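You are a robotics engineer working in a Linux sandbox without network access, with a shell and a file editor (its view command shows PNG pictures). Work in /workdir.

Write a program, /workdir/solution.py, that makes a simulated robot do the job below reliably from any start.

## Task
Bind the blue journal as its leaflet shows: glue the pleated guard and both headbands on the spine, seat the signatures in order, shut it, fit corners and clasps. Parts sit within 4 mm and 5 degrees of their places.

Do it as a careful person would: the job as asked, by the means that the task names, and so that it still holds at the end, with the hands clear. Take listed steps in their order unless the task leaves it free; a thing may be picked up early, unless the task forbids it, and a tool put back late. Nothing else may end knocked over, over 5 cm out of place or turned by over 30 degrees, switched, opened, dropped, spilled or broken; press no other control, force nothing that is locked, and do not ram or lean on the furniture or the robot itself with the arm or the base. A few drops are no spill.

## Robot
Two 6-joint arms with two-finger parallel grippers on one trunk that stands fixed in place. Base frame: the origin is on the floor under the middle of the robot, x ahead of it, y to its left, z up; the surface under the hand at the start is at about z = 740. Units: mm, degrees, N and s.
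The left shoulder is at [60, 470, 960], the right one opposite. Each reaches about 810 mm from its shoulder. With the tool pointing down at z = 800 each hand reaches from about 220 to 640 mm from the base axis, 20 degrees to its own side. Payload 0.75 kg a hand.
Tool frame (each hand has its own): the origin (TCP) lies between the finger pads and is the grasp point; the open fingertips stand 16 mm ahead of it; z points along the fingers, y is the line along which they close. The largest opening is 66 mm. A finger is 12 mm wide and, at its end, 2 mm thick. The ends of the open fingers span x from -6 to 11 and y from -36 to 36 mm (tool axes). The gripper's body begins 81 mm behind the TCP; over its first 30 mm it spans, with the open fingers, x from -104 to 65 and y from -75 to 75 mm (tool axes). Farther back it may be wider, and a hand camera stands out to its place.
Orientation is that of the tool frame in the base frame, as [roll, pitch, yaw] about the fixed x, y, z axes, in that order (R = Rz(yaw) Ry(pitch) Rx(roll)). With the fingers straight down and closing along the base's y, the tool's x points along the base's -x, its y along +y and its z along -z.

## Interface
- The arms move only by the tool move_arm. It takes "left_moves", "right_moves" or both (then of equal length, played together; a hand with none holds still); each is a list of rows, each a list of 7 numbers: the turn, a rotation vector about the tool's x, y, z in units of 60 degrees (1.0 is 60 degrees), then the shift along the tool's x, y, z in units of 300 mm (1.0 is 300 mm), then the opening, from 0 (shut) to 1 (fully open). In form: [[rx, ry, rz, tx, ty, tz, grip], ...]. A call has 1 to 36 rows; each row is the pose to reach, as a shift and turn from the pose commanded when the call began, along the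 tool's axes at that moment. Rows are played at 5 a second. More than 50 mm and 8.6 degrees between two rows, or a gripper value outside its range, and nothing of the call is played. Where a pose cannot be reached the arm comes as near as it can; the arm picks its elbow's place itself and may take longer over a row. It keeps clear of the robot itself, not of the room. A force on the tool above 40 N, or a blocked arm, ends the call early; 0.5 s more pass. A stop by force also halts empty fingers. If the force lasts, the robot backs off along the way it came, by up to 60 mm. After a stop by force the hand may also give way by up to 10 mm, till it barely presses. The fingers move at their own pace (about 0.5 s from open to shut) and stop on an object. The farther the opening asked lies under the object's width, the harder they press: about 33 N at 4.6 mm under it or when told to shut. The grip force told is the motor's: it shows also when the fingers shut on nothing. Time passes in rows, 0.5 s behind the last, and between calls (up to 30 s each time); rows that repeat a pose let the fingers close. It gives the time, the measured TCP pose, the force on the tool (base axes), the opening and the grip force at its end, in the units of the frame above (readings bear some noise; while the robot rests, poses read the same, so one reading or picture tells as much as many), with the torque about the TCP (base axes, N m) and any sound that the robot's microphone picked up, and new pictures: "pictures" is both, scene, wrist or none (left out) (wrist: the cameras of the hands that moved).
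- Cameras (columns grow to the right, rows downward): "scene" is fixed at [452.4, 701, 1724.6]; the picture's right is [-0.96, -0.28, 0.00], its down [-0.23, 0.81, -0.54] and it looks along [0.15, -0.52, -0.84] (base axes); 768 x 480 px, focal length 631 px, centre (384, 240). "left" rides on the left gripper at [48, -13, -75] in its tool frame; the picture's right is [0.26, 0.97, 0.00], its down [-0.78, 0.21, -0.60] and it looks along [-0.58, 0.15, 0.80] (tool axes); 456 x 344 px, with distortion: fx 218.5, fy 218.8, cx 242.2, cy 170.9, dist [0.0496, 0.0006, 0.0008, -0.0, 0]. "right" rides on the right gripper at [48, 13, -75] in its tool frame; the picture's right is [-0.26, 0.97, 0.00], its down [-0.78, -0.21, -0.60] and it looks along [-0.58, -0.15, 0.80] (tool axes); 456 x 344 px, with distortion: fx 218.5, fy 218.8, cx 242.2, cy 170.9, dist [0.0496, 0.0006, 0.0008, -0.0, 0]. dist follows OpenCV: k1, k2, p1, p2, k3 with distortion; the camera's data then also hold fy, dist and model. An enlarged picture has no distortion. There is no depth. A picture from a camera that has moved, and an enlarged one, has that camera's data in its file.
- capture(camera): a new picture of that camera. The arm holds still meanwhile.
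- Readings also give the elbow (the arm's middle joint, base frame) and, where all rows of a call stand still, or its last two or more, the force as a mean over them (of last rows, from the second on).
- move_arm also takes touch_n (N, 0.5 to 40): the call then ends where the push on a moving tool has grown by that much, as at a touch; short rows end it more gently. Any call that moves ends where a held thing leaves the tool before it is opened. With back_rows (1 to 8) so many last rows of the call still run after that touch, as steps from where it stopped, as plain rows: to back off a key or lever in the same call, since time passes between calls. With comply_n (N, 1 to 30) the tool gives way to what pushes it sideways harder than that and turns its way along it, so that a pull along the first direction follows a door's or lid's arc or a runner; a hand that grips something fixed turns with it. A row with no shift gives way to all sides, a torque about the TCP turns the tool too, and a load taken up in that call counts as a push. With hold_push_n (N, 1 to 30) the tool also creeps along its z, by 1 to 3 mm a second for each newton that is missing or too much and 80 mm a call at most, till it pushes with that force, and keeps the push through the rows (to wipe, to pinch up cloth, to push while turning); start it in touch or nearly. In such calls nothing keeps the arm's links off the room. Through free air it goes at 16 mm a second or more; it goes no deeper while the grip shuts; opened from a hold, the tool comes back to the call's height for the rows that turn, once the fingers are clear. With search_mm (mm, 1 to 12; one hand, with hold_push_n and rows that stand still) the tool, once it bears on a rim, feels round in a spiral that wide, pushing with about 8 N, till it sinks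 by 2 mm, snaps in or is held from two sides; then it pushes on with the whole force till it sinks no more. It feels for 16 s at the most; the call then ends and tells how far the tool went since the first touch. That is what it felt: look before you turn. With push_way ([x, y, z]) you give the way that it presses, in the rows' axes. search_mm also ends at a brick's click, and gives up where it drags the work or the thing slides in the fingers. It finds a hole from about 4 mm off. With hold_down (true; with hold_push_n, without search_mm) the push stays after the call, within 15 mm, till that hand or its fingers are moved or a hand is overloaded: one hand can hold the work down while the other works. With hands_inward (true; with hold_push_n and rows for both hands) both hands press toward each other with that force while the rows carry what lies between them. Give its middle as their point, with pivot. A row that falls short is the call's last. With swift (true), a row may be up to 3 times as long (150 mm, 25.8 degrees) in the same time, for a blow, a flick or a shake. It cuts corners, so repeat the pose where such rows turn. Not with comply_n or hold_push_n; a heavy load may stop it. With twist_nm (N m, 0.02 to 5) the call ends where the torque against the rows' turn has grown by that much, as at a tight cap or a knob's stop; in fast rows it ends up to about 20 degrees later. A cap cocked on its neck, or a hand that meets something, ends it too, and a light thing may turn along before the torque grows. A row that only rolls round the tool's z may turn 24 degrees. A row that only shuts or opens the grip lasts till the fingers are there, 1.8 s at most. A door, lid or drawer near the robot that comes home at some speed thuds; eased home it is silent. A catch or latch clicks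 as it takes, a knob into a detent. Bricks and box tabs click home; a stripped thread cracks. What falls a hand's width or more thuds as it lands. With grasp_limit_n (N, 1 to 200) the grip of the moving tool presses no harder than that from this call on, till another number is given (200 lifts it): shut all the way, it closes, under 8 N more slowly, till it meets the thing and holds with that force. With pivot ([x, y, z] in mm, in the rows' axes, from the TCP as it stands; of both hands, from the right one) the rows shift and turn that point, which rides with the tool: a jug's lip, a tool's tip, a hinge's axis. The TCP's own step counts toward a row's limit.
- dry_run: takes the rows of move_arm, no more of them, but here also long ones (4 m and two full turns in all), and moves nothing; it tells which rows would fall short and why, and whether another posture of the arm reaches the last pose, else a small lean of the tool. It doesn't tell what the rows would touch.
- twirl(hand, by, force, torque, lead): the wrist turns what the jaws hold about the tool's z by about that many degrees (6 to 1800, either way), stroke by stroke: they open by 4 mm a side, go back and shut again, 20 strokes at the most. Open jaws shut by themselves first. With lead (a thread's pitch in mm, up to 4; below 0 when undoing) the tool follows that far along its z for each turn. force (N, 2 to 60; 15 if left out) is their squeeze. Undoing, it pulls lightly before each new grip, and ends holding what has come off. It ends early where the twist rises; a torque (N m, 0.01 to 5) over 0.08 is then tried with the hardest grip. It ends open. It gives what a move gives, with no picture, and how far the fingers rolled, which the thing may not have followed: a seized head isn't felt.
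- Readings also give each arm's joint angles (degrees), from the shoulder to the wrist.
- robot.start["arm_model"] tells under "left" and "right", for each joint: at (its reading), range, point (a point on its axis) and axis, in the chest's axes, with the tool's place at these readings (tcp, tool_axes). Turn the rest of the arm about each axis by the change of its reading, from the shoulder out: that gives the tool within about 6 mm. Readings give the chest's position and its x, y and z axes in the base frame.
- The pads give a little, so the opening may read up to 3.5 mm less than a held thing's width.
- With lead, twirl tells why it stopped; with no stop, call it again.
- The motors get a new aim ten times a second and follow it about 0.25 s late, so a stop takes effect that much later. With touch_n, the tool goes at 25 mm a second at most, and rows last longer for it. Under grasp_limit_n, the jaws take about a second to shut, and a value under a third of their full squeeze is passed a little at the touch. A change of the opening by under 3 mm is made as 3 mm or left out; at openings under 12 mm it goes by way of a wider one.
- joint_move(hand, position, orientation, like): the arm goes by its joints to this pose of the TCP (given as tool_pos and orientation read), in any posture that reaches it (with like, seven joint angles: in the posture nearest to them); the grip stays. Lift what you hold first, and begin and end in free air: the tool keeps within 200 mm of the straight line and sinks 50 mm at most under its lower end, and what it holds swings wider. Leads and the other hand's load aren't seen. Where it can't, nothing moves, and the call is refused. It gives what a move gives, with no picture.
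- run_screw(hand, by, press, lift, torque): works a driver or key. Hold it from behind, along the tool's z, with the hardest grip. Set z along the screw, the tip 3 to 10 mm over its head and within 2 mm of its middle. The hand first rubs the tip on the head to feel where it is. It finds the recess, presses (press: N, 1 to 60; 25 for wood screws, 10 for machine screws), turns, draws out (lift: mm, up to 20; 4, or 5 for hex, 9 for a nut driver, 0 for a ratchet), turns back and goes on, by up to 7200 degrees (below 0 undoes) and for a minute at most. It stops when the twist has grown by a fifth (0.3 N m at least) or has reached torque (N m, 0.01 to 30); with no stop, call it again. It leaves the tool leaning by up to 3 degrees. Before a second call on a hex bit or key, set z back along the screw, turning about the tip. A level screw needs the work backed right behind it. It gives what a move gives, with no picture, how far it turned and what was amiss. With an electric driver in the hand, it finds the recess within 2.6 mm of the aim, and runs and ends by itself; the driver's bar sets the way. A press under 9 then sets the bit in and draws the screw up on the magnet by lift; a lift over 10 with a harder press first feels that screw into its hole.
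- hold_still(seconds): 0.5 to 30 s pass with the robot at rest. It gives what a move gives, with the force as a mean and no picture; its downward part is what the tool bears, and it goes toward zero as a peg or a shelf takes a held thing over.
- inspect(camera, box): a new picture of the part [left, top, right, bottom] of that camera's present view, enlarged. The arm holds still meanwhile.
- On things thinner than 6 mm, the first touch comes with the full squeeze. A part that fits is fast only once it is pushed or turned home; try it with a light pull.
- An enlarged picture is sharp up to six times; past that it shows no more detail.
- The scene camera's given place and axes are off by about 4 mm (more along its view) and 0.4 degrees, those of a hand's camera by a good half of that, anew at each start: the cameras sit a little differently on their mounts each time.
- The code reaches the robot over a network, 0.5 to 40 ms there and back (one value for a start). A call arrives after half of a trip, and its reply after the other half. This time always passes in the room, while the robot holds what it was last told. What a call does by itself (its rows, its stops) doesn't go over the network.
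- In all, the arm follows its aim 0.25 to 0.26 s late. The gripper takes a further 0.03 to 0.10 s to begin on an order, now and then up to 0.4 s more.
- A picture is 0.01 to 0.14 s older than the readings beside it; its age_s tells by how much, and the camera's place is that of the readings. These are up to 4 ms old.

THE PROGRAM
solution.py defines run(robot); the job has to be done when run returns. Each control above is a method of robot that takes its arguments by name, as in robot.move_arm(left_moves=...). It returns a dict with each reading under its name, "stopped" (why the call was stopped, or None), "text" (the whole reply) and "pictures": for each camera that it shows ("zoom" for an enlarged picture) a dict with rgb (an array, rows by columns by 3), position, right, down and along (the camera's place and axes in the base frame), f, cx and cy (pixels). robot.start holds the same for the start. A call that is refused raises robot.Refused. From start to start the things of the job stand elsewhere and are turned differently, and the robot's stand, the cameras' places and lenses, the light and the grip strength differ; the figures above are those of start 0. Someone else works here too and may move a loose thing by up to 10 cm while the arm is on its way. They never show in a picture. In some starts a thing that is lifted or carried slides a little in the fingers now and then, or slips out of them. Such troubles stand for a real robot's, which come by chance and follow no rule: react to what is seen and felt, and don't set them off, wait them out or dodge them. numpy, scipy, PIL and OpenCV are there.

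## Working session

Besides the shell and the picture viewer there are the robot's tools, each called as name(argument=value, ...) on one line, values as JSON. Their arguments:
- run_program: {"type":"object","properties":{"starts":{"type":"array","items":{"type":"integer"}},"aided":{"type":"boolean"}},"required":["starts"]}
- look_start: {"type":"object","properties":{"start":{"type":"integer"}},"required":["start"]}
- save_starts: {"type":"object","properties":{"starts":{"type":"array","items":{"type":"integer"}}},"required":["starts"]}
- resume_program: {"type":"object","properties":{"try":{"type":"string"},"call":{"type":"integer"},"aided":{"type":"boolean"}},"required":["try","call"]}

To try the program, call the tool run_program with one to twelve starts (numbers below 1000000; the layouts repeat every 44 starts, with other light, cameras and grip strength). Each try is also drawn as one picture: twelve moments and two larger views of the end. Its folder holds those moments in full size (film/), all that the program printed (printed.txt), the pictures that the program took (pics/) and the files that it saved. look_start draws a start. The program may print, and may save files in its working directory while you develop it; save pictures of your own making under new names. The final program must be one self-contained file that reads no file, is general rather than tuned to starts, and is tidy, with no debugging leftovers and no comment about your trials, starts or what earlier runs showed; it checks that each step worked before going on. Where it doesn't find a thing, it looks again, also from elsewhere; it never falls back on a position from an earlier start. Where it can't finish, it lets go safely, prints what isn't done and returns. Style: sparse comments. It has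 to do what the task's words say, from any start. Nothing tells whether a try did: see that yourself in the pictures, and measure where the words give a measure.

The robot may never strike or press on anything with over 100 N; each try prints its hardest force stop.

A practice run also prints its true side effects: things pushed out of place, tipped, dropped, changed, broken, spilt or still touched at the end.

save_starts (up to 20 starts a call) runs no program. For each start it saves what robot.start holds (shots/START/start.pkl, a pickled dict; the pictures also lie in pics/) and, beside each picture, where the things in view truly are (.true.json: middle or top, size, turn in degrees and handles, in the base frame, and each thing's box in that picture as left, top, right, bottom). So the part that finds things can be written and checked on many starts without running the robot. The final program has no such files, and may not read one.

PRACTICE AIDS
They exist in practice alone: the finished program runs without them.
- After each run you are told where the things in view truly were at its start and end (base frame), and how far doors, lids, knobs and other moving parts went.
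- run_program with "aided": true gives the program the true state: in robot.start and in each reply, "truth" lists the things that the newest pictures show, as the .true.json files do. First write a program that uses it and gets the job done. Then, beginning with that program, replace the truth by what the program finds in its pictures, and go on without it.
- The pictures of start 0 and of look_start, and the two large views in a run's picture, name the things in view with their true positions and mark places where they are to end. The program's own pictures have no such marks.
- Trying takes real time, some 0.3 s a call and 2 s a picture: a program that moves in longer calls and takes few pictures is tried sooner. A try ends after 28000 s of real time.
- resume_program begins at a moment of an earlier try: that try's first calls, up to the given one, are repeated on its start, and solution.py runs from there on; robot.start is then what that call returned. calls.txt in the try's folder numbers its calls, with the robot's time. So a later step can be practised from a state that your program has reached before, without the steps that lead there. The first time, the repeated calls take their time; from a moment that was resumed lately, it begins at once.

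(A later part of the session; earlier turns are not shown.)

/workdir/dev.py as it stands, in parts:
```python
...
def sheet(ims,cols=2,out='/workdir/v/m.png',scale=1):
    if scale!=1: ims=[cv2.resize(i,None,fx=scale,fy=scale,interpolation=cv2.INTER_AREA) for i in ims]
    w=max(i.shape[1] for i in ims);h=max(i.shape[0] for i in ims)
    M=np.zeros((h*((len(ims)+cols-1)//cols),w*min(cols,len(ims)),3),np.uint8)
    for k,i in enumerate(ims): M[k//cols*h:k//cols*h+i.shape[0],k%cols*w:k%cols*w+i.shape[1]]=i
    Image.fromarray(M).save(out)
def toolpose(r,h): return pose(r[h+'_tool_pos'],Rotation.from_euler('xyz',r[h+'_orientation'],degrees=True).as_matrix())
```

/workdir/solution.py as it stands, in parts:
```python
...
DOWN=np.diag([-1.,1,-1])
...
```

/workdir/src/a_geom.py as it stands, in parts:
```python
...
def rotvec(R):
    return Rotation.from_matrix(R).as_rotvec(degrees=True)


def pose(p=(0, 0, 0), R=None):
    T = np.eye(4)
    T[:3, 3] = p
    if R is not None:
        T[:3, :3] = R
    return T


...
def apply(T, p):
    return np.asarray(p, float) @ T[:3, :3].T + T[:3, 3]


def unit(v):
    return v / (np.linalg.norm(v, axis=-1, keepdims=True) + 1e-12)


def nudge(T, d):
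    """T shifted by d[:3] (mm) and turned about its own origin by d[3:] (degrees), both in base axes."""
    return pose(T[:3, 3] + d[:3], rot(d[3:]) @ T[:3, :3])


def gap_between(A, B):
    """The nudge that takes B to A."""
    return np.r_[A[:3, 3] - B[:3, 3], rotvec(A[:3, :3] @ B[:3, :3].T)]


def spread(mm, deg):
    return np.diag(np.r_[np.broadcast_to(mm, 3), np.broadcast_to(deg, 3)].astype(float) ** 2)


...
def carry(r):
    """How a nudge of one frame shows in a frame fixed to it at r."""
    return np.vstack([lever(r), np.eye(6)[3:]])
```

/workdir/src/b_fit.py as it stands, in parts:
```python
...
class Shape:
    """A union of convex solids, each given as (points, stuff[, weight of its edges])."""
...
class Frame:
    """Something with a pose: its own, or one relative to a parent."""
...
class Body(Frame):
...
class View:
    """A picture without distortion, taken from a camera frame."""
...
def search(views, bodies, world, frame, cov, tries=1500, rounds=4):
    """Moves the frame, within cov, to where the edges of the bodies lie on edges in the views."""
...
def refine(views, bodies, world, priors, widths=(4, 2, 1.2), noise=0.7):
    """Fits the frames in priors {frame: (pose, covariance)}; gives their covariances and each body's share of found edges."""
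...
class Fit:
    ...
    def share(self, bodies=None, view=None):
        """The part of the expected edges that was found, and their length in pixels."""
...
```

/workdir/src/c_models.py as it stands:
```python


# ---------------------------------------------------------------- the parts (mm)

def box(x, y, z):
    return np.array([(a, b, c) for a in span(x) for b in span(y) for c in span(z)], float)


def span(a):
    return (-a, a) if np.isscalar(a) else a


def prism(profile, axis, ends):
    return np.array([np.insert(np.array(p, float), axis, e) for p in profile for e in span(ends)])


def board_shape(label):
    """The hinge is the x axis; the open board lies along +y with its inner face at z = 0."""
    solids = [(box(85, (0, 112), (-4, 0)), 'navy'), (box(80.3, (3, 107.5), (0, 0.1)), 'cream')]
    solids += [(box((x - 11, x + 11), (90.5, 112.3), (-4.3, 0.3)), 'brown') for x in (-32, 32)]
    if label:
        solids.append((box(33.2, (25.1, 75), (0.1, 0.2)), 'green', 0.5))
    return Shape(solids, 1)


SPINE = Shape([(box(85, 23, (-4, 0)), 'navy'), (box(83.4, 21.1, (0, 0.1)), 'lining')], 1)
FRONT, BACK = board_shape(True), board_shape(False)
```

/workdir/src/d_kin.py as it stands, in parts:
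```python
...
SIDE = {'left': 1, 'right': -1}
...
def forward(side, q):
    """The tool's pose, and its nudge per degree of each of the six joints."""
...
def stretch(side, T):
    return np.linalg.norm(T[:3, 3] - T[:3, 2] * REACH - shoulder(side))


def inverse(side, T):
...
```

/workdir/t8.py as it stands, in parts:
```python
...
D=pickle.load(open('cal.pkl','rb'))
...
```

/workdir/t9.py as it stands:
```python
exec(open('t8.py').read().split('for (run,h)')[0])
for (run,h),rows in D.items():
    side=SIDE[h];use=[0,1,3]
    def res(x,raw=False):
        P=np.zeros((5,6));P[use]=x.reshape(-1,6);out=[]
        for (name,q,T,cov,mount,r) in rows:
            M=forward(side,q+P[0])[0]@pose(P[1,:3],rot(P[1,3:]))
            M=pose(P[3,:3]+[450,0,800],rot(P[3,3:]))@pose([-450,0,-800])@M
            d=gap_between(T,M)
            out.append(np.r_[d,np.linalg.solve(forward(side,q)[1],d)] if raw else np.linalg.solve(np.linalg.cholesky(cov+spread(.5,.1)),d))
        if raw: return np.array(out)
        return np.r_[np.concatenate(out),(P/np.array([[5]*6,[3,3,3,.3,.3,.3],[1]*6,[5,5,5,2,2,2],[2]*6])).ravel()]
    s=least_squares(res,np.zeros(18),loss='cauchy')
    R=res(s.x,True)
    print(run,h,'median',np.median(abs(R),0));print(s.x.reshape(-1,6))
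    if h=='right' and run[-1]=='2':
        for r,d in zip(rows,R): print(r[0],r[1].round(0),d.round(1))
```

```bash
cd /workdir; cat > t11.py <<'E'
exec(open('dev.py').read())
from scipy.optimize import least_squares
M=pickle.load(open(f'runs/006_start2/moves.pkl','rb'))
n=0
for hh,tag,cp,cR,r in M:
    extra=[l for l in r['text'].split('\n') if not l.startswith(('left_','right_','clock','chest','left joints','right joints'))]
    d=gap_between(toolpose(r,hh),pose(cp,cR))
    if extra or (abs(d).max()>14 and n<4): print(hh,tag,r['clock'],r['stopped'],extra,d,r[hh+'_joint angles'],inverse(SIDE[hh],pose(cp,cR)),stretch(SIDE[hh],pose(cp,cR)));n+=1
M=M+pickle.load(open(f'runs/006_start0/moves.pkl','rb'))
def res(x):
    global UPPER,CRANK,FORE,REACH
    UPPER,CRANK,FORE,REACH=x[:4];o=[]
    for hh,tag,cp,cR,r in M:
        d=gap_between(toolpose(r,hh),forward(SIDE[hh],np.delete(r[hh+'_joint angles'],2))[0]@pose([x[4],x[5],0]));d[2]-=x[6];o.append(d*[1,1,1,5,5,5])
    return np.concatenate(o)
s=least_squares(res,[305.94,11.31,300,199.7,0,0,0]);print(s.x,res(s.x).reshape(-1,6).std(0))
# force model
M=pickle.load(open(f'runs/006_start0/moves.pkl','rb'))
for h in SIDE:
  E=[];F=[];Js=[];Mo=[]
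  for hh,tag,cp,cR,r in M:
    if hh!=h: continue
    q=inverse(SIDE[h],toolpose(r,h));E.append(inverse(SIDE[h],pose(cp,cR))-q);J=forward(SIDE[h],q)[1];Js.append(J);F.append(r[h+'_force']);Mo.append(r[h+'_moment'])
  E,F,Js,Mo=map(np.array,(E,F,Js,Mo))
  tau=np.degrees(np.einsum('nij,ni->nj',Js[:,:3],F))/1000
  for j in range(6):
    A=np.c_[E,np.ones(len(E))];c=np.linalg.lstsq(A,tau[:,j],rcond=None)[0];print(h,j,c,(tau[:,j]-A@c).std().round(2),tau[:,j].std().round(2))
  for k in range(0,12): print(E[k],F[k],Mo[k])
E
python3 t11.py
```

```text
left big 9.4 None [] [  0.03   0.19 -18.38   1.32   1.06  -0.27] [37.7, 23.4, 0.0, 80.9, 1.8, 61.5, -101.5] [  37.62   21.46   80.6     2.28   62.06 -101.4 ] 498.50722428085015
left big 37.6 None [] [ -1.24   1.94 -18.38   1.56   1.83   0.38] [51.4, 26.6, 0.0, 78.1, -20.1, 66.7, -52.6] [ 51.62  24.54  78.13 -20.52  66.34 -52.52] 505.8152351747033
left small 38.3 None [] [ -2.45   0.59 -17.78   1.51   1.57  -0.09] [51.4, 25.8, 0.0, 79.3, -20.4, 65.5, -51.8] [ 51.4   23.93  79.15 -20.75  65.4  -51.58] 502.8414036056887
left small 41.2 None [] [ -1.47   1.66 -18.08   1.87   1.48  -0.2 ] [51.1, 25.2, 0.0, 78.7, -20.2, 66.3, -52.2] [ 51.12  23.34  78.46 -20.16  66.07 -51.89] 504.8461950601826
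right big 152.6 None ['right hand out of reach, approached as far as the arm can: row 11 (row 11: the arm is stretched; short by 6.0 mm and 7.0 degrees)'] [-44.64  22.75  42.39  24.52  17.68 -74.7 ] [54.3, 57.7, 0.0, 15.9, 0.2, 114.4, -19.9] [ 61.13  40.9   62.51 -35.93  76.22 -79.65] 546.4659248308894
right big 164.5 None ['right hand out of reach, approached as far as the arm can: row 6 (row 6: the arm is stretched; short by 2.0 mm and 3.0 degrees)'] [ -4.96  49.12  68.99  43.71  22.36 -87.74] [53.4, 52.3, 0.0, 13.3, 11.8, 113.5, 62.3] [ 68.59  36.33  65.47 -40.59  87.99 -10.94] 539.5075822987833
[305.79  11.22 300.04 199.72  -0.1   -0.01  -0.  ] [0.25 0.24 0.3  0.3  0.29 0.33]
left 0 [-0.64  0.13  0.38  0.11  0.25  0.18  0.43] 0.58 0.6
left 1 [-0.18 -0.41 -1.26 -0.35  0.28 -0.1  -0.66] 0.36 0.6
left 2 [-0.21  0.87 -3.1  -0.7  -0.61 -0.21 -0.85] 0.56 1.87
left 3 [-0.19  0.05 -0.02 -0.06 -0.01 -0.    0.06] 0.13 0.14
left 4 [-0.01  0.9  -1.66 -0.09 -0.37  0.14 -0.2 ] 0.35 1.26
left 5 [ 0.  0. -0.  0.  0.  0.  0.] 0.0 0.0
[ 0.16 -0.18 -0.95 -0.05 -0.11 -0.11] [-2.8  2.8 -0.5] [ 0.08  0.01 -0.02]
[-0.04 -0.21 -1.16 -0.03  0.26  0.03] [-7.4  3.2 -1.6] [-0.04 -0.17 -0.03]
[-0.09 -1.28 -0.27 -0.05  0.32  0.04] [ 1.7 -4.5 -0.9] [-0.12 -0.03 -0.07]
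[ 0.07 -1.26  0.03 -0.51 -0.01 -0.02] [ 2.9 -6.1 -0.1] [0.12 0.09 0.12]
[ 0.24 -1.48 -0.6  -0.38 -0.05  0.33] [ 1.2  0.  -2.5] [-0.07  0.03 -0.05]
[-0.34 -1.52 -0.73  0.23 -0.05 -0.25] [ 0.  -0.5 -2.4] [-0.13 -0.06 -0.08]
[ 0.1  -0.24 -0.98 -0.07  0.23 -0.12] [-1.3  4.4 -2. ] [-0.17  0.   -0.03]
[ 0.05 -1.06  0.29 -0.3  -0.56  0.05] [ 2.  -3.7  0.7] [0.11 0.1  0.05]
[-0.18 -0.26 -1.02  0.12 -0.31  0.05] [-5.1  3.  -1. ] [0.12 0.08 0.  ]
[ 0.14 -0.4  -0.57  0.35 -0.39 -0.51] [-3.6  2.7 -0.7] [ 0.1   0.07 -0.01]
[-0.15 -1.16 -0.23  0.26  0.36  0.2 ] [ 5.5 -3.7  0.5] [ 0.   -0.09 -0.04]
[-0.1  -1.12 -0.18  0.38  0.17 -0.41] [ 3.2 -2.4 -0.4] [ 0.02 -0.14  0.03]
right 0 [-0.22 -0.07  0.1  -0.1   0.3   0.2  -0.  ] 0.53 0.54
right 1 [ 1.39 -0.15 -1.04  0.21 -0.21  0.28 -0.37] 0.52 0.7
right 2 [ 0.16  1.47 -2.04 -0.06 -0.99  0.41  0.67] 0.77 1.95
right 3 [-0.17  0.01  0.   -0.04 -0.02 -0.11  0.03] 0.13 0.14
right 4 [ 0.29  1.48 -1.04  0.33 -0.72  0.6   1.07] 0.54 1.5
right 5 [-0. -0.  0.  0.  0. -0. -0.] 0.0 0.0
[-0.14 -0.35 -0.79  0.09 -0.3  -0.15] [-3.7 -3.4  0.2] [-0.12  0.11  0.07]
[ 0.19 -1.05 -0.51 -0.8  -0.12  0.44] [-1.7 -4.  -2.3] [0.2  0.01 0.01]
[-0.08 -0.45 -0.66 -0.24 -0.04  0.13] [-3.4 -6.2 -1.7] [ 0.08 -0.16  0.07]
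[ 0.18 -0.23 -0.27 -0.66 -0.15  0.47] [-0.6 -0.3  1.5] [-0.07  0.11 -0.07]
[-0.02 -0.77 -0.22 -0.29  0.32 -0.23] [1.2 3.5 1. ] [ 0.12 -0.07  0.03]
[-0.08 -0.45 -0.66  0.   -0.03  0.19] [-3.3 -5.6 -1.1] [ 0.12 -0.1   0.08]
[ 0.36 -1.55  0.39 -0.82 -0.34  0.49] [3.  4.2 0.2] [0.05 0.06 0.03]
[ 0.13 -1.44  0.1  -0.08 -0.32  0.11] [2.9 5.1 1.3] [-0.08  0.05 -0.09]
[-0.22 -2.36  0.27  0.41 -0.38 -0.12] [9.  9.2 1.9] [-0.11  0.01  0.07]
[ 0.06 -2.14  0.   -0.17 -0.15 -0.15] [ 7.3 10.6  2.7] [-0.08  0.15 -0.02]
[ 0.13 -0.19 -1.3   0.34 -0.13 -0.17] [-7.  -4.9 -1. ] [-0.15  0.05  0.01]
[ 0.16 -0.35 -1.02 -0.21  0.24 -0.23] [-8.6 -6.6 -2.5] [ 0.1  -0.08  0.02]
```

```bash
cd /workdir
sed -i 's/UPPER, CRANK, FORE, REACH = .*/UPPER, CRANK, FORE, REACH = 305.8, 11.22, 300.0, 199.7/' src/d_kin.py
cat > src/e_hand.py <<'E'


# ---------------------------------------------------------------- one arm with its camera

HUB = np.array([450.0, 0.0, 800.0])
DRIFT = spread(0.8, 0.2)
SAG = np.array([0, -0.95, -0.45, 0, 0, 0])
FRICTION = np.array([0.13, 0.6, 0.36, 0.18, 0.17, 0.18])
STIFFNESS = np.radians([43, 265, 227, 10, 37, 10])
LOWEST, HIGHEST = np.array([-170, -90, 5, -165, 12, -170]), np.array([170, 68, 170, 165, 122, 170])


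class Trouble(Exception):
    pass


def picture_pose(picture):
    axes = np.array([picture['right'], picture['down'], picture['along']]).T
    return pose(picture['position'], Rotation.from_matrix(axes).as_matrix())


def between(A, B, t):
    return nudge(A, t * gap_between(B, A))


class Hand:
    """Keeps the tool's true pose from the motor readings and a running calibration."""

    def __init__(self, robot, name):
        self.robot, self.name, self.side = robot, name, SIDE[name]
        self.tool = Frame()
        self.camera = Frame(parent=self.tool)
        self.fingers = [Body('finger', shape, parent=self.tool) for shape in FINGERS]
        # Joint offsets, error of the base, and what neither explains.
        self.state = np.zeros(18)
        self.cov = np.zeros((18, 18))
        self.cov[:6, :6] = np.diag(np.square([2.0, 1.0, 1.0, 4.0, 2.0, 3.0]))
        self.cov[6:12, 6:12], self.cov[12:, 12:] = spread(7, 0.5), DRIFT
        self.lag = np.array([SAG - FRICTION, SAG + FRICTION])
        self.q, self.grip, self.aim, self.held = None, 1.0, None, None
        self.read(robot.start)
        self.camera.local = inv(self.told) @ picture_pose(robot.start['pictures'][name])

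    def read(self, reply):
        get = lambda key: np.array(reply[f'{self.name}_{key}'], float)
        self.reply, self.force, self.gap = reply, get('force'), float(get('finger_gap'))
        self.told = pose(get('tool_pos'), Rotation.from_euler('xyz', get('orientation'), degrees=True).as_matrix())
        q = np.delete(get('joint angles'), 2)
        T, J = forward(self.side, q)
        q = q + np.linalg.solve(J.T @ J + np.eye(6), J.T @ gap_between(self.told, T))
        if self.q is not None:
            moved = np.abs(q - self.q).max()
            keep = np.exp(-moved / 25 - 0.03 * (moved > 0.08))
            self.state[12:] *= keep
            self.cov[12:] *= keep
            self.cov[:, 12:] *= keep
            self.cov[12:, 12:] += (1 - keep ** 2) * DRIFT
        self.q = q
        self.tool.T = self.true_pose(q)
        for finger, way in zip(self.fingers, (1, -1)):
            finger.local = pose(way * self.gap / 2 * Y)

    def base(self):
        return nudge(pose(HUB), self.state[6:12]) @ pose(-HUB)

    def true_pose(self, q):
        return nudge(self.base() @ forward(self.side, q + self.state[:6])[0], self.state[12:])

    def joints_for(self, T):
        return inverse(self.side, inv(self.base()) @ nudge(T, -self.state[12:])) - self.state[:6]

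    def ease(self, T):
        """How far a pose is from the ends of the arm's reach, in mm or degrees; below 0 it can't be reached."""
        q = self.joints_for(T)
        return min(598 - stretch(self.side, inv(self.base()) @ T), 2 * (q - LOWEST).min(), 2 * (HIGHEST - q).min())

    def sensitivity(self):
        return np.hstack([forward(self.side, self.q + self.state[:6])[1], carry(self.tool.p - HUB), np.eye(6)])

    def prior(self):
        H = self.sensitivity()
        return self.true_pose(self.q), H @ self.cov @ H.T

    def learn(self, T, cov):
        """Takes over a pose of the tool that was fitted from self.prior()."""
        H, before = self.sensitivity(), self.prior()[1]
        gain = self.cov @ H.T @ np.linalg.inv(before)
        for _ in range(3):
            self.state += gain @ gap_between(T, self.true_pose(self.q))
        self.cov = self.cov - gain @ (before - cov) @ gain.T
        self.tool.T = self.true_pose(self.q)

    def anchor(self):
        """Makes the commanded pose a known one; only in free air."""
        self.order = self.q + self.lag.mean(0)
        self.aim = forward(self.side, self.order)[0]
        angles = Rotation.from_matrix(self.aim[:3, :3]).as_euler('xyz', degrees=True)
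        self.read(self.robot.joint_move(hand=self.name, position=self.aim[:3, 3].tolist(), orientation=angles.tolist(),
                                        like=np.insert(self.order, 2, 0).tolist()))

    def play(self, orders, **options):
        """Sends joint commands as rows; False if the robot ended the call early."""
        if self.aim is None:
            self.anchor()
        poses, last = [], self.order
        for order in orders:
            d = gap_between(forward(self.side, order)[0], forward(self.side, last)[0])
            n = int(max(np.linalg.norm(d[:3]) / 42, np.linalg.norm(d[3:]) / 7.5, np.abs(order - last).max() / 9)) + 1
            poses += [forward(self.side, last + (order - last) * (k + 1) / n)[0] for k in range(n)]
            last = order
        for part in np.array_split(np.array(poses), (len(poses) + 21) // 22):
            steps = inv(self.aim) @ part
            rows = [[*(rotvec(D[:3, :3]) / 60).tolist(), *(D[:3, 3] / 300).tolist(), float(self.grip)] for D in steps]
            self.read(self.robot.move_arm(**{self.name + '_moves': rows}, **options))
            self.aim, self.order = part[-1], last
            if self.reply['stopped'] or 'out of reach' in self.reply['text']:
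                self.order = self.q + self.lag.mean(0)
                self.aim = forward(self.side, self.order)[0]
                return False
        return True

    def follow(self, path, rest=0, **options):
        """Goes through joint angles, leading each joint by what its friction holds back."""
        if self.aim is None:
            self.anchor()
        start = last = self.q
        lead, orders = self.order - self.q, []
        for q in path:
            going = np.abs(q - last) > 0.025
            lead = np.where(going, np.where(q > last, self.lag[1], self.lag[0]), lead)
            last = np.where(going, q, last)
            orders.append(last + lead)
        done = self.play(orders + orders[-1:] * rest, **options)
        return done, last - start

    def settle(self, T, point=None, within=0.4, tries=7):
        """Brings the tool to T in free air, judged at a point given in the tool's frame."""
        point = np.zeros(3) if point is None else point
        goal = self.joints_for(T)
        for _ in range(tries):
            d = gap_between(T @ pose(point), self.tool.T @ pose(point))
            if np.linalg.norm(d[:3]) < within and np.linalg.norm(d[3:]) < max(within, 0.5):
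                return True
            before = self.q
            wanted = goal - before
            if not self.follow([goal], rest=1)[0]:
                return False
            for j in np.flatnonzero(np.abs(wanted) > 0.025):
                way = int(wanted[j] > 0)
                if (self.q[j] - before[j]) * np.sign(wanted[j]) > 0.04:
                    self.lag[way, j] = self.order[j] - self.q[j]
                elif abs(wanted[j]) > 0.04:
                    self.lag[way, j] += np.sign(wanted[j]) * (min(abs(wanted[j]), 0.4) + 0.15 * FRICTION[j])
            self.lag = np.clip(self.lag, SAG - FRICTION - 1.5, SAG + FRICTION + 1.5)
        return False

    def swing(self, T, speed=30):
        """To T by the joints."""
        goal, d = self.joints_for(T), gap_between(T, self.tool.T)
        n = int(max(np.linalg.norm(d[:3]) / speed, np.abs(goal - self.q).max() / 6)) + 2
        t = np.linspace(0, 1, n + 1)[1:]
        return self.follow(self.q + np.outer(0.5 * t + 0.5 * t * t * (3 - 2 * t), goal - self.q), rest=1)[0]

    def line(self, T, speed=15, start=None, **options):
        """To T on a straight line."""
        start = self.tool.T if start is None else start
        d = gap_between(T, start)
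        n = int(max(np.linalg.norm(d[:3]) / speed, np.linalg.norm(d[3:]) / 5)) + 1
        return self.follow([self.joints_for(between(start, T, (k + 1) / n)) for k in range(n)], **options)[0]

    def jaws(self, gap, **options):
        self.grip = float(np.clip(gap / 66, 0, 1))
        if self.aim is None:
            self.anchor()
        return self.play([self.order] * 2, **options)

    def picture(self, points=None, margin=8):
        """An enlarged view that holds the points, or the whole view."""
        given = self.robot.start['pictures'][self.name]
        return zoomed(self.robot, self.name, given, self.camera, points, margin)


def zoomed(robot, name, given, camera, points, margin):
    size = np.array(given['rgb'].shape[1::-1], float)
    middle, half = size / 2, size / 2
    if points is not None:
        v = apply(inv(camera.T), points)
        uv = np.array([given['cx'], given['cy']]) + given['f'] * v[:, :2] / np.maximum(v[:, 2:], 20)
        low, high = np.clip(uv.min(0) - margin, 0, size), np.clip(uv.max(0) + margin, 0, size)
        half = size / 2 * np.clip(((high - low) / size).max(), 1 / 6, 1)
        middle = np.clip((low + high) / 2, half, size - half)
    box_ = [int(round(a)) for a in (*(middle - half), *(middle + half))]
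    return View(robot.inspect(camera=name, box=box_)['pictures']['zoom'], camera)
E
cat >> src/c_models.py <<'E'
FINGERS = [Shape([(box(6, (0, 2), (0, 16)) * [1, way, 1], 'black')]) for way in (1, -1)]
E
cat > dbg.py <<'E'


import pickle, time
from PIL import Image
np.set_printoptions(precision=2,suppress=True,linewidth=170)
LOG=[]
def keep(name,v,hand=None,**k):
    LOG.append(dict(name=name,pic=dict(rgb=v.rgb,f=v.f,cx=v.centre[0]+.5,cy=v.centre[1]+.5),cam=v.camera.T.copy(),tool=hand and hand.tool.T.copy(),gap=hand and hand.gap,q=hand and hand.q,hand=hand and hand.name,**k))
def dump(): pickle.dump(LOG,open('log.pkl','wb'))
def caseW(c):
    sp=Body('spine',SPINE,pose(c));return [sp,Body('f',FRONT,sp.T@pose([0,23,0]),sp),Body('b',BACK,sp.T@pose([0,-23,0],rot(180*Z)),sp)]
def truecase(robot):
    T={t['name']:t for t in robot.start['truth']}
    return np.array(T['case back board']['pivot'])+[0,23,0] if 'case back board' in T else np.array(T['case front board']['pivot'])-[0,23,0]
def localise(h,W,world=None,tag=''):
    world=world or W
    v=h.picture();T0,cov=h.prior();best=None
    for k in range(3):
        h.tool.T=T0
        if k or np.trace(cov[:3,:3])>9:
            search([v],W,world,h.tool,cov*(1+k),tries=3000);search([v],W,world,h.tool,spread(2,.7))
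        f=refine([v],W,world,{h.tool:(T0,cov)})
        if best is None or f.share()[0]>best[0]: best=(f.share()[0],h.tool.T,f.cov[h.tool])
        if best[0]>.7: break
    print('loc',tag,h.name,round(best[0],2),gap_between(best[1],T0))
    if best[0]>.5: h.learn(best[1],best[2])
    else: h.tool.T=T0
    keep('loc'+tag,v,h);return v
def aimed(h,target,dist,yaw,lean=0,up=12):
    R=rot(yaw*Z)@rot(-lean*Y)@DOWN
    d=h.camera.local[:3,:3]@unit(np.array([0,-np.tan(np.radians(up)),1]))
    return pose(np.array(target)-R@(h.camera.local[:3,3]+d*dist),R)
E
cat > build.sh <<'E'
#!/bin/bash
cd /workdir; cat src/[a-y]_*.py "$@" > solution.py; python3 -m py_compile solution.py
E
chmod +x build.sh
cat > e.py <<'E'
def run(robot):
    c=truecase(robot);W=caseW(c)
    H={n:Hand(robot,n) for n in SIDE}
    for h in H.values(): h.swing(pose([300,380*h.side,1020],DOWN))
    for h in H.values():
        for yaw,lean,dist in((45,0,330),(20,10,300),(80,0,300),(45,0,220)):
            T=aimed(h,c-[0,30*(h.side<0),0],dist,-h.side*yaw,lean);print(h.ease(T),T[:3,3])
            h.swing(T);localise(h,W)
        print(h.state)
        T=h.tool.T
        for k in range(8):
            G=nudge(T,np.random.default_rng(k).normal(size=6)*[2,2,2,.5,.5,.5]*(1 if k%2 else 4));t=h.reply['clock'];h.line(G,rest=1);e=gap_between(h.tool.T,G)
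            ok=h.settle(G);print('settle',ok,round(h.reply['clock']-t,1),e,gap_between(h.tool.T,G),h.lag.round(2).tolist());localise(h,W)
        T=aimed(h,c+[0,75*h.side,0],135,-h.side*45,0,up=0);print(h.ease(T),T[:3,3]);h.swing(T)
        for gap in (66,45,25,9,0):
            h.jaws(gap);keep(f'own{gap}',h.picture(),h)
            for f in h.fingers[:2 if gap>20 else 1]: keep(f'tip{gap}',h.picture(apply(f.T,box(12,8,(-10,22)))),h)
        h.jaws(66);h.swing(pose([300,380*h.side,1020],DOWN))
    L,R=H['left'],H['right']
    R.swing(pose([c[0]-60,c[1]-60,850],rot(-20*Y)@rot(30*X)@DOWN))
    for gap in (66,20):
      R.jaws(gap)
      for yaw in (0,45,90):
        T=pose([c[0]-60,c[1]-60,850],rot(-20*Y)@rot(30*X)@DOWN@rot(yaw*Z));R.swing(T);R.settle(T)
        if yaw==0 and gap==66: L.swing(aimed(L,R.tool.p+[0,0,20],300,-90,25,up=5));localise(L,W)
        v=L.picture(apply(R.tool.T,box(40,60,(-100,20))));keep('other',v,L,other=R.tool.T.copy(),ogap=R.gap)
    dump()
E
./build.sh dbg.py e.py
```

```text
(no output)
```

run_program(starts=[0], aided=true)

```text
start 0: the program ran to its end; ended at 234 s after 253 calls; force stops 0; side effects: none; picture: runs/007_start0/film.png
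truly, at the start (base frame, mm): pleated guard middle [556.0, -114.0, 757.0], turned -103.0 degrees; striped headband middle [451.0, -246.0, 756.0], turned 173.0 degrees; striped headband middle [504.0, -296.0, 756.0], turned 102.0 degrees; red tabbed signature middle [492.0, 339.0, 800.0], turned -90.0 degrees; yellow tabbed signature middle [492.0, 263.0, 800.0], turned -90.0 degrees; green tabbed signature middle [492.0, 415.0, 800.0], turned -90.0 degrees; blue tabbed signature middle [492.0, 301.0, 800.0], turned -90.0 degrees; purple tabbed signature middle [492.0, 377.0, 800.0], turned -90.0 degrees; brass corner middle [441.0, -220.0, 776.0], turned -90.0 degrees; brass corner middle [373.0, -220.0, 776.0], turned 90.0 degrees; brass corner middle [441.0, -280.0, 776.0], turned -90.0 degrees; brass corner middle [373.0, -280.0, 776.0], turned 90.0 degrees; brass clasp middle [407.0, -135.0, 760.0], turned -86.0 degrees; brass clasp middle [357.0, -135.0, 760.0], turned -95.0 degrees; case back board middle [502.0, -14.0, 772.0], turned to -0.0 degrees (shut 90.0, open 0.0); blue journal case middle [502.0, 65.0, 772.0], turned -90.0 degrees
truly, at the end (base frame, mm): pleated guard middle [556.0, -114.0, 757.0], turned -103.0 degrees; striped headband middle [451.0, -246.0, 756.0], turned 173.0 degrees; striped headband middle [504.0, -296.0, 756.0], turned 102.0 degrees; red tabbed signature middle [492.0, 339.0, 800.0], turned -90.0 degrees; yellow tabbed signature middle [492.0, 263.0, 800.0], turned -90.0 degrees; green tabbed signature middle [492.0, 415.0, 800.0], turned -90.0 degrees; blue tabbed signature middle [492.0, 301.0, 800.0], turned -90.0 degrees; purple tabbed signature middle [492.0, 377.0, 800.0], turned -90.0 degrees; brass corner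 middle [441.0, -220.0, 776.0], turned -90.0 degrees; brass corner middle [373.0, -220.0, 776.0], turned 90.0 degrees; brass corner middle [441.0, -280.0, 776.0], turned -90.0 degrees; brass clasp middle [407.0, -135.0, 760.0], turned -86.0 degrees; brass clasp middle [357.0, -135.0, 760.0], turned -95.0 degrees; case back board middle [502.0, -14.0, 772.0], turned to -0.3 degrees (shut 90.0, open 0.0); blue journal case middle [502.0, 65.0, 772.0], turned -90.0 degrees; binding board middle [482.0, 65.0, 767.0], turned -90.0 degrees
truly, parts that move: case back board turns from 90 (shut) to 0 (open) degrees: -0 at the start, -0.3 to -0 on the way, -0.3 at the end; case front board turns from 90 (shut) to 0 (open) degrees: -0 at the start, -0 to 0.2 on the way, 0.2 at the end
.62628578809978 [475.84 155.97 808.38]
-36.34979459917622 [425.22  -9.63 999.19]
loc  right 0.79 [-1.03  2.87  1.94  1.   -0.24  2.76]
2.098731820088801 [394.78  16.74 956.12]
loc  right 0.8 [-0.64  0.28 -0.45 -0.34 -0.25  0.07]
-37.38905323551273 [469.98 -34.24 971.93]
loc  right 0.88 [-0.46 -1.35 -0.67  0.17  0.01 -0.02]
-49.81815123277204 [464.95  13.4  899.24]
loc  right 0.68 [ 0.1   0.78 -0.61 -0.06  0.04 -0.04]
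[ 0.01 -0.07 -0.    0.17 -0.76 -2.82 -2.84  0.74  0.43  0.14 -0.01 -0.16  0.05  0.29 -0.51 -0.03  0.03 -0.03]
settle False 8.2 [-0.32 -0.9  -8.81 -0.57  0.5  -0.03] [-1.55 -1.92 -7.26 -0.94  0.84  0.44] [[-0.19, -2.21, 0.78, -0.04, 0.2, 0.05], [0.13, -1.26, -2.21, 0.04, -0.78, 0.2]]
loc  right 0.68 [-0.69 -0.34 -0.21 -0.05 -0.03  0.01]
settle False 8.2 [-2.22 -4.01 -1.46  0.1  -0.21  0.09] [ -6.14  -7.77 -14.69  -1.7    1.14   0.05] [[-0.21, -2.21, -2.31, -0.13, 0.2, -0.13], [0.13, 1.15, -2.21, 0.15, 1.67, 0.0]]
loc  right 0.63 [ 0.18  0.1   0.01 -0.02 -0.06 -0.04]
settle False 7.8 [-13.71 -18.27 -16.6   -1.45   1.28  -0.18] [-14.34 -16.83 -12.12  -1.23   1.16   0.14] [[-0.09, 0.03, -2.31, -0.11, 0.2, -0.23], [0.08, 1.15, -2.21, -0.01, 1.67, -0.22]]
loc  right 0.71 [ 0.3   0.46 -0.18  0.05  0.06 -0.37]
settle False 8.0 [ -1.2   -0.09 -14.59  -0.87   0.65   0.4 ] [-3.88 -3.65 -8.64 -1.71  1.32  0.28] [[-0.1, -2.26, 1.1, 0.02, 0.82, -0.13], [0.2, -1.13, -2.31, 0.07, 0.22, 0.23]]
loc  right 0.65 [-0.08  0.17  0.2  -0.01 -0.07  0.13]
settle False 8.0 [ 0.81  4.38 11.22  0.71 -0.51  0.17] [ 1.1  -0.36 -0.85  0.13 -0.09 -0.05] [[-0.16, -2.27, -1.46, 0.03, 0.07, -0.16], [0.21, -0.54, -0.31, -0.03, 0.35, 0.03]]
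loc  right 0.72 [-0.33 -0.28 -0.33  0.02  0.02  0.06]
settle False 7.6 [ 2.33  0.08  3.96  0.28 -0.59 -0.13] [ 0.29 -0.26 -0.42 -0.11  0.27 -0.02] [[-0.09, -2.42, 0.19, -0.17, 0.8, -0.02], [0.21, -1.02, -1.93, -0.07, -0.46, 0.31]]
loc  right 0.68 [-0.14 -0.21 -0.23 -0.01  0.   -0.  ]
settle False 8.0 [-13.78 -16.34  -2.86  -1.02   0.45  -0.26] [-13.81 -17.02 -12.72  -1.32   1.17  -0.07] [[-0.23, -2.42, -2.31, -0.16, 0.8, -0.23], [0.22, 1.13, -1.93, 0.17, 1.53, 0.25]]
loc  right 0.67 [ 0.68  1.24  0.49  0.04 -0.05  0.04]
settle False 8.3 [-0.93 -0.5  14.7   0.71 -0.5   0.11] [ -3.81  -4.51 -18.58  -1.78   1.61  -0.2 ] [[-0.22, -0.5, -2.31, -0.16, 1.67, 0.08], [0.06, 1.15, -1.93, 0.2, 1.67, -0.03]]
loc  right 0.63 [-0.35 -0.42 -0.44 -0.1   0.02 -0.01]
-12.966447233326221 [474.65 -25.97 807.6 ]
loc  left 0.89 [-1.18 -0.27  1.48 -0.18 -0.07 -0.07]
```

```bash
cd /workdir; d=$(ls -d runs/* | tail -1); cut -c1-220 $d/printed.txt
```

```text
31.25319394200062 [426.34 110.02 999.9 ]
loc  left 0.84 [ 1.1   3.3   3.8  -4.65  5.05  1.54]
79.31913826951677 [395.54  84.07 956.93]
loc  left 0.81 [ 0.61  0.94  0.67 -0.07  0.03  0.09]
27.321046680563995 [471.08 133.85 972.65]
loc  left 0.9 [-0.8  -2.55 -0.28  0.11  0.04  0.08]
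24.829491828301002 [466.08  86.74 900.  ]
loc  left 0.81 [ 0.47  0.28 -0.72  0.13 -0.03  0.06]
[-2.12 -0.32  0.19  6.62  0.8   0.19  5.67  2.62  0.99 -0.18  0.06 -0.2   0.22 -0.1  -0.47  0.08 -0.02  0.04]
settle False 7.4 [-0.41  1.41 -4.66  0.42  0.41 -0.19] [ 0.63 -0.97  3.27 -0.32 -0.44  0.1 ] [[-0.14, -2.37, -0.43, -0.16, -0.48, 0.02], [0.19, -0.67, 0.26, 0.01, -0.17, -0.01]]
loc  left 0.81 [ 0.47  0.02  0.03  0.03 -0.11  0.04]
settle False 7.4 [ 0.27  1.51 -1.29  0.19 -0.34  0.35] [-0.5   0.2   0.2   0.03  0.26  0.02] [[-0.17, -2.38, -0.44, -0.2, -0.66, -0.18], [0.18, -0.71, 0.29, -0.07, 0.08, 0.22]]
loc  left 0.81 [-0.03 -0.29 -0.34 -0.02  0.03  0.  ]
settle False 7.6 [ 2.    0.39  1.84 -0.31 -0.55  0.24] [ 0.29  0.21  2.32 -0.1  -0.12 -0.04] [[-0.15, -2.36, -1.24, 0.12, -0.43, -0.12], [0.05, -0.13, 0.06, 0.03, 0.32, 0.18]]
loc  left 0.83 [ 0.28  0.17 -0.15  0.04 -0.04 -0.05]
settle False 7.6 [-0.78 -0.21 -1.78  0.06  0.39  0.1 ] [ 0.02  0.15  0.26  0.01 -0.06  0.36] [[-0.15, -2.18, -1.14, -0.07, -0.12, -0.2], [0.04, -0.26, -0.18, 0.3, 0.24, -0.08]]
loc  left 0.81 [ 0.03 -0.21 -0.04  0.03 -0.02  0.05]
settle False 7.7 [ 0.2   0.66  1.28 -0.13 -0.16 -0.24] [-0.02  0.46 -1.9  -0.16 -0.03  0.03] [[-0.22, -2.36, -0.51, -0.13, 0.26, -0.23], [0.21, -0.26, -0.56, 0.08, -0.17, 0.05]]
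loc  left 0.81 [ 0.27 -0.1  -0.05 -0.   -0.05  0.05]
settle False 7.4 [ 0.97  2.12 -4.05  0.14  0.01  0.24] [ 0.73 -0.42 -0.08 -0.05 -0.02 -0.25] [[-0.18, -1.98, -0.85, -0.13, 0.0, 0.03], [0.16, -0.52, -0.54, 0.07, 0.09, 0.46]]
loc  left 0.81 [-0.15 -0.12 -0.33  0.05  0.01  0.01]
settle True 4.9 [ 2.26  0.86  2.77  0.03 -0.36  0.59] [-0.07  0.14 -0.16  0.07  0.06  0.24] [[-0.08, -2.3, -0.89, -0.11, 0.06, -0.29], [0.25, -0.45, -0.66, -0.02, -0.02, 0.06]]
loc  left 0.78 [ 0.22  0.41 -0.12  0.02 -0.04  0.02]
settle False 7.6 [-0.17 -0.59  1.74 -0.31 -0.34 -0.42] [ 0.42  0.43 -1.88  0.22  0.06  0.07] [[-0.13, -2.21, -0.95, -0.13, -0.03, -0.3], [0.13, -0.53, -0.5, 0.05, 0.03, 0.13]]
loc  left 0.8 [ 0.01 -0.27 -0.08 -0.    0.01 -0.01]
49.62628578809978 [475.84 155.97 808.38]
-36.34979459917622 [425.22  -9.63 999.19]
loc  right 0.79 [-1.03  2.87  1.94  1.   -0.24  2.76]
2.098731820088801 [394.78  16.74 956.12]
loc  right 0.8 [-0.64  0.28 -0.45 -0.34 -0.25  0.07]
-37.38905323551273 [469.98 -34.24 971.93]
loc  right 0.88 [-0.46 -1.35 -0.67  0.17  0.01 -0.02]
-49.81815123277204 [464.95  13.4  899.24]
loc  right 0.68 [ 0.1   0.78 -0.61 -0.06  0.04 -0.04]
[ 0.01 -0.07 -0.    0.17 -0.76 -2.82 -2.84  0.74  0.43  0.14 -0.01 -0.16  0.05  0.29 -0.51 -0.03  0.03 -0.03]
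settle False 8.2 [-0.32 -0.9  -8.81 -0.57  0.5  -0.03] [-1.55 -1.92 -7.26 -0.94  0.84  0.44] [[-0.19, -2.21, 0.78, -0.04, 0.2, 0.05], [0.13, -1.26, -2.21, 0.04, -0.78, 0.2]]
loc  right 0.68 [-0.69 -0.34 -0.21 -0.05 -0.03  0.01]
settle False 8.2 [-2.22 -4.01 -1.46  0.1  -0.21  0.09] [ -6.14  -7.77 -14.69  -1.7    1.14   0.05] [[-0.21, -2.21, -2.31, -0.13, 0.2, -0.13], [0.13, 1.15, -2.21, 0.15, 1.67, 0.0]]
loc  right 0.63 [ 0.18  0.1   0.01 -0.02 -0.06 -0.04]
settle False 7.8 [-13.71 -18.27 -16.6   -1.45   1.28  -0.18] [-14.34 -16.83 -12.12  -1.23   1.16   0.14] [[-0.09, 0.03, -2.31, -0.11, 0.2, -0.23], [0.08, 1.15, -2.21, -0.01, 1.67, -0.22]]
loc  right 0.71 [ 0.3   0.46 -0.18  0.05  0.06 -0.37]
settle False 8.0 [ -1.2   -0.09 -14.59  -0.87   0.65   0.4 ] [-3.88 -3.65 -8.64 -1.71  1.32  0.28] [[-0.1, -2.26, 1.1, 0.02, 0.82, -0.13], [0.2, -1.13, -2.31, 0.07, 0.22, 0.23]]
loc  right 0.65 [-0.08  0.17  0.2  -0.01 -0.07  0.13]
settle False 8.0 [ 0.81  4.38 11.22  0.71 -0.51  0.17] [ 1.1  -0.36 -0.85  0.13 -0.09 -0.05] [[-0.16, -2.27, -1.46, 0.03, 0.07, -0.16], [0.21, -0.54, -0.31, -0.03, 0.35, 0.03]]
loc  right 0.72 [-0.33 -0.28 -0.33  0.02  0.02  0.06]
settle False 7.6 [ 2.33  0.08  3.96  0.28 -0.59 -0.13] [ 0.29 -0.26 -0.42 -0.11  0.27 -0.02] [[-0.09, -2.42, 0.19, -0.17, 0.8, -0.02], [0.21, -1.02, -1.93, -0.07, -0.46, 0.31]]
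loc  right 0.68 [-0.14 -0.21 -0.23 -0.01  0.   -0.  ]
settle False 8.0 [-13.78 -16.34  -2.86  -1.02   0.45  -0.26] [-13.81 -17.02 -12.72  -1.32   1.17  -0.07] [[-0.23, -2.42, -2.31, -0.16, 0.8, -0.23], [0.22, 1.13, -1.93, 0.17, 1.53, 0.25]]
loc  right 0.67 [ 0.68  1.24  0.49  0.04 -0.05  0.04]
settle False 8.3 [-0.93 -0.5  14.7   0.71 -0.5   0.11] [ -3.81  -4.51 -18.58  -1.78   1.61  -0.2 ] [[-0.22, -0.5, -2.31, -0.16, 1.67, 0.08], [0.06, 1.15, -1.93, 0.2, 1.67, -0.03]]
loc  right 0.63 [-0.35 -0.42 -0.44 -0.1   0.02 -0.01]
-12.966447233326221 [474.65 -25.97 807.6 ]
loc  left 0.89 [-1.18 -0.27  1.48 -0.18 -0.07 -0.07]
```

```bash
cd /workdir; cp runs/007_start0/log.pkl fing.pkl; cat > e.py <<'E'
def run(robot):
    h=Hand(robot,'left');out=[]
    h.swing(pose([480,90,900],rot(-25*Y)@DOWN));h.play([h.order]*3)
    o0=h.order.copy();q0=h.q.copy();print(o0,q0)
    def step(tag,o,n=1):
        h.play([o]*n);out.append((tag,h.order.copy(),h.q.copy(),h.force.copy(),h.reply['clock']))
    for tag,mask,inc,n in(('sh',[0,1,0,0,0,0],.12,16),('el',[0,0,1,0,0,0],.1,12),('rest',[1,0,0,1,1,1],.06,9)):
        o=o0.copy()
        for s in [1]*n+[-1]*2*n+[1]*n:
            o=o+np.array(mask)*inc*s;step(tag,o)
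    for k in range(5): step('wait',o0,5)
    rng=np.random.default_rng(0)
    for k in range(12):
        o=o0+rng.normal(size=6)*1.0
        h.play([o]);
        A=np.array([.3,1.4,.8,.4,.4,.4])
        h.play([o+A*(1-i/8)*(-1)**i for i in range(8) for _ in range(2)]+[o]);out.append(('dither',o,h.q.copy(),h.force.copy(),h.reply['clock']))
    pickle.dump(out,open('steps.pkl','wb'))
E
./build.sh dbg.py e.py
cat > t12.py <<'E'
exec(open('dev.py').read())
L=pickle.load(open('fing.pkl','rb'))
sheet([l['pic']['rgb'] for l in L if l['name'].startswith(('own','tip')) and l['hand']=='left'][:10]+[l['pic']['rgb'] for l in L if l['name']=='other'],4)
print([(l['name'],l['gap']) for l in L if l['name'].startswith(('own','tip'))])
E
python3 t12.py
```

```text
[('own66', 66.0), ('tip66', 66.0), ('tip66', 66.0), ('own45', 45.0), ('tip45', 45.0), ('tip45', 45.0), ('own25', 25.0), ('tip25', 25.0), ('tip25', 25.0), ('own9', 8.0), ('tip9', 8.0), ('own0', 0.0), ('tip0', 0.0), ('own66', 66.0), ('tip66', 66.0), ('tip66', 66.0), ('own45', 45.0), ('tip45', 45.0), ('tip45', 45.0), ('own25', 25.0), ('tip25', 25.0), ('tip25', 25.0), ('own9', 8.0), ('tip9', 8.0), ('own0', 0.0), ('tip0', 0.0)]
```

run_program(starts=[0])

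```text
start 0: the program ran to its end; ended at 174 s after 180 calls; force stops 0; side effects: none; picture: runs/008_start0/film.png
truly, at the start (base frame, mm): pleated guard middle [556.0, -114.0, 757.0], turned -103.0 degrees; striped headband middle [451.0, -246.0, 756.0], turned 173.0 degrees; striped headband middle [504.0, -296.0, 756.0], turned 102.0 degrees; red tabbed signature middle [492.0, 339.0, 800.0], turned -90.0 degrees; yellow tabbed signature middle [492.0, 263.0, 800.0], turned -90.0 degrees; green tabbed signature middle [492.0, 415.0, 800.0], turned -90.0 degrees; blue tabbed signature middle [492.0, 301.0, 800.0], turned -90.0 degrees; purple tabbed signature middle [492.0, 377.0, 800.0], turned -90.0 degrees; brass corner middle [441.0, -220.0, 776.0], turned -90.0 degrees; brass corner middle [373.0, -220.0, 776.0], turned 90.0 degrees; brass corner middle [441.0, -280.0, 776.0], turned -90.0 degrees; brass corner middle [373.0, -280.0, 776.0], turned 90.0 degrees; brass clasp middle [407.0, -135.0, 760.0], turned -86.0 degrees; brass clasp middle [357.0, -135.0, 760.0], turned -95.0 degrees; case back board middle [502.0, -14.0, 772.0], turned to -0.0 degrees (shut 90.0, open 0.0); blue journal case middle [502.0, 65.0, 772.0], turned -90.0 degrees
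truly, at the end (base frame, mm): pleated guard middle [556.0, -114.0, 757.0], turned -103.0 degrees; striped headband middle [451.0, -246.0, 756.0], turned 173.0 degrees; striped headband middle [504.0, -296.0, 756.0], turned 102.0 degrees; red tabbed signature middle [492.0, 339.0, 800.0], turned -90.0 degrees; yellow tabbed signature middle [492.0, 263.0, 800.0], turned -90.0 degrees; green tabbed signature middle [492.0, 415.0, 800.0], turned -90.0 degrees; blue tabbed signature middle [492.0, 301.0, 800.0], turned -90.0 degrees; purple tabbed signature middle [492.0, 377.0, 800.0], turned -90.0 degrees; brass corner middle [441.0, -220.0, 776.0], turned -90.0 degrees; brass corner middle [373.0, -220.0, 776.0], turned 90.0 degrees; brass corner middle [441.0, -280.0, 776.0], turned -90.0 degrees; brass corner middle [373.0, -280.0, 776.0], turned 90.0 degrees; brass clasp middle [407.0, -135.0, 760.0], turned -86.0 degrees; brass clasp middle [357.0, -135.0, 760.0], turned -95.0 degrees; blue journal case middle [502.0, 65.0, 772.0], turned -90.0 degrees; case front board middle [502.0, 144.0, 772.0], turned to -0.0 degrees (shut 90.0, open 0.0)
truly, parts that move: case back board turns from 90 (shut) to 0 (open) degrees: -0 at the start, -0 to -0 on the way, -0 at the end; case front board turns from 90 (shut) to 0 (open) degrees: -0 at the start, -0 to -0 on the way, -0 at the end
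[ 48.42  34.69  71.69 -22.29  57.15  57.93] [ 48.38  35.16  72.35 -21.62  57.54  57.73]
```

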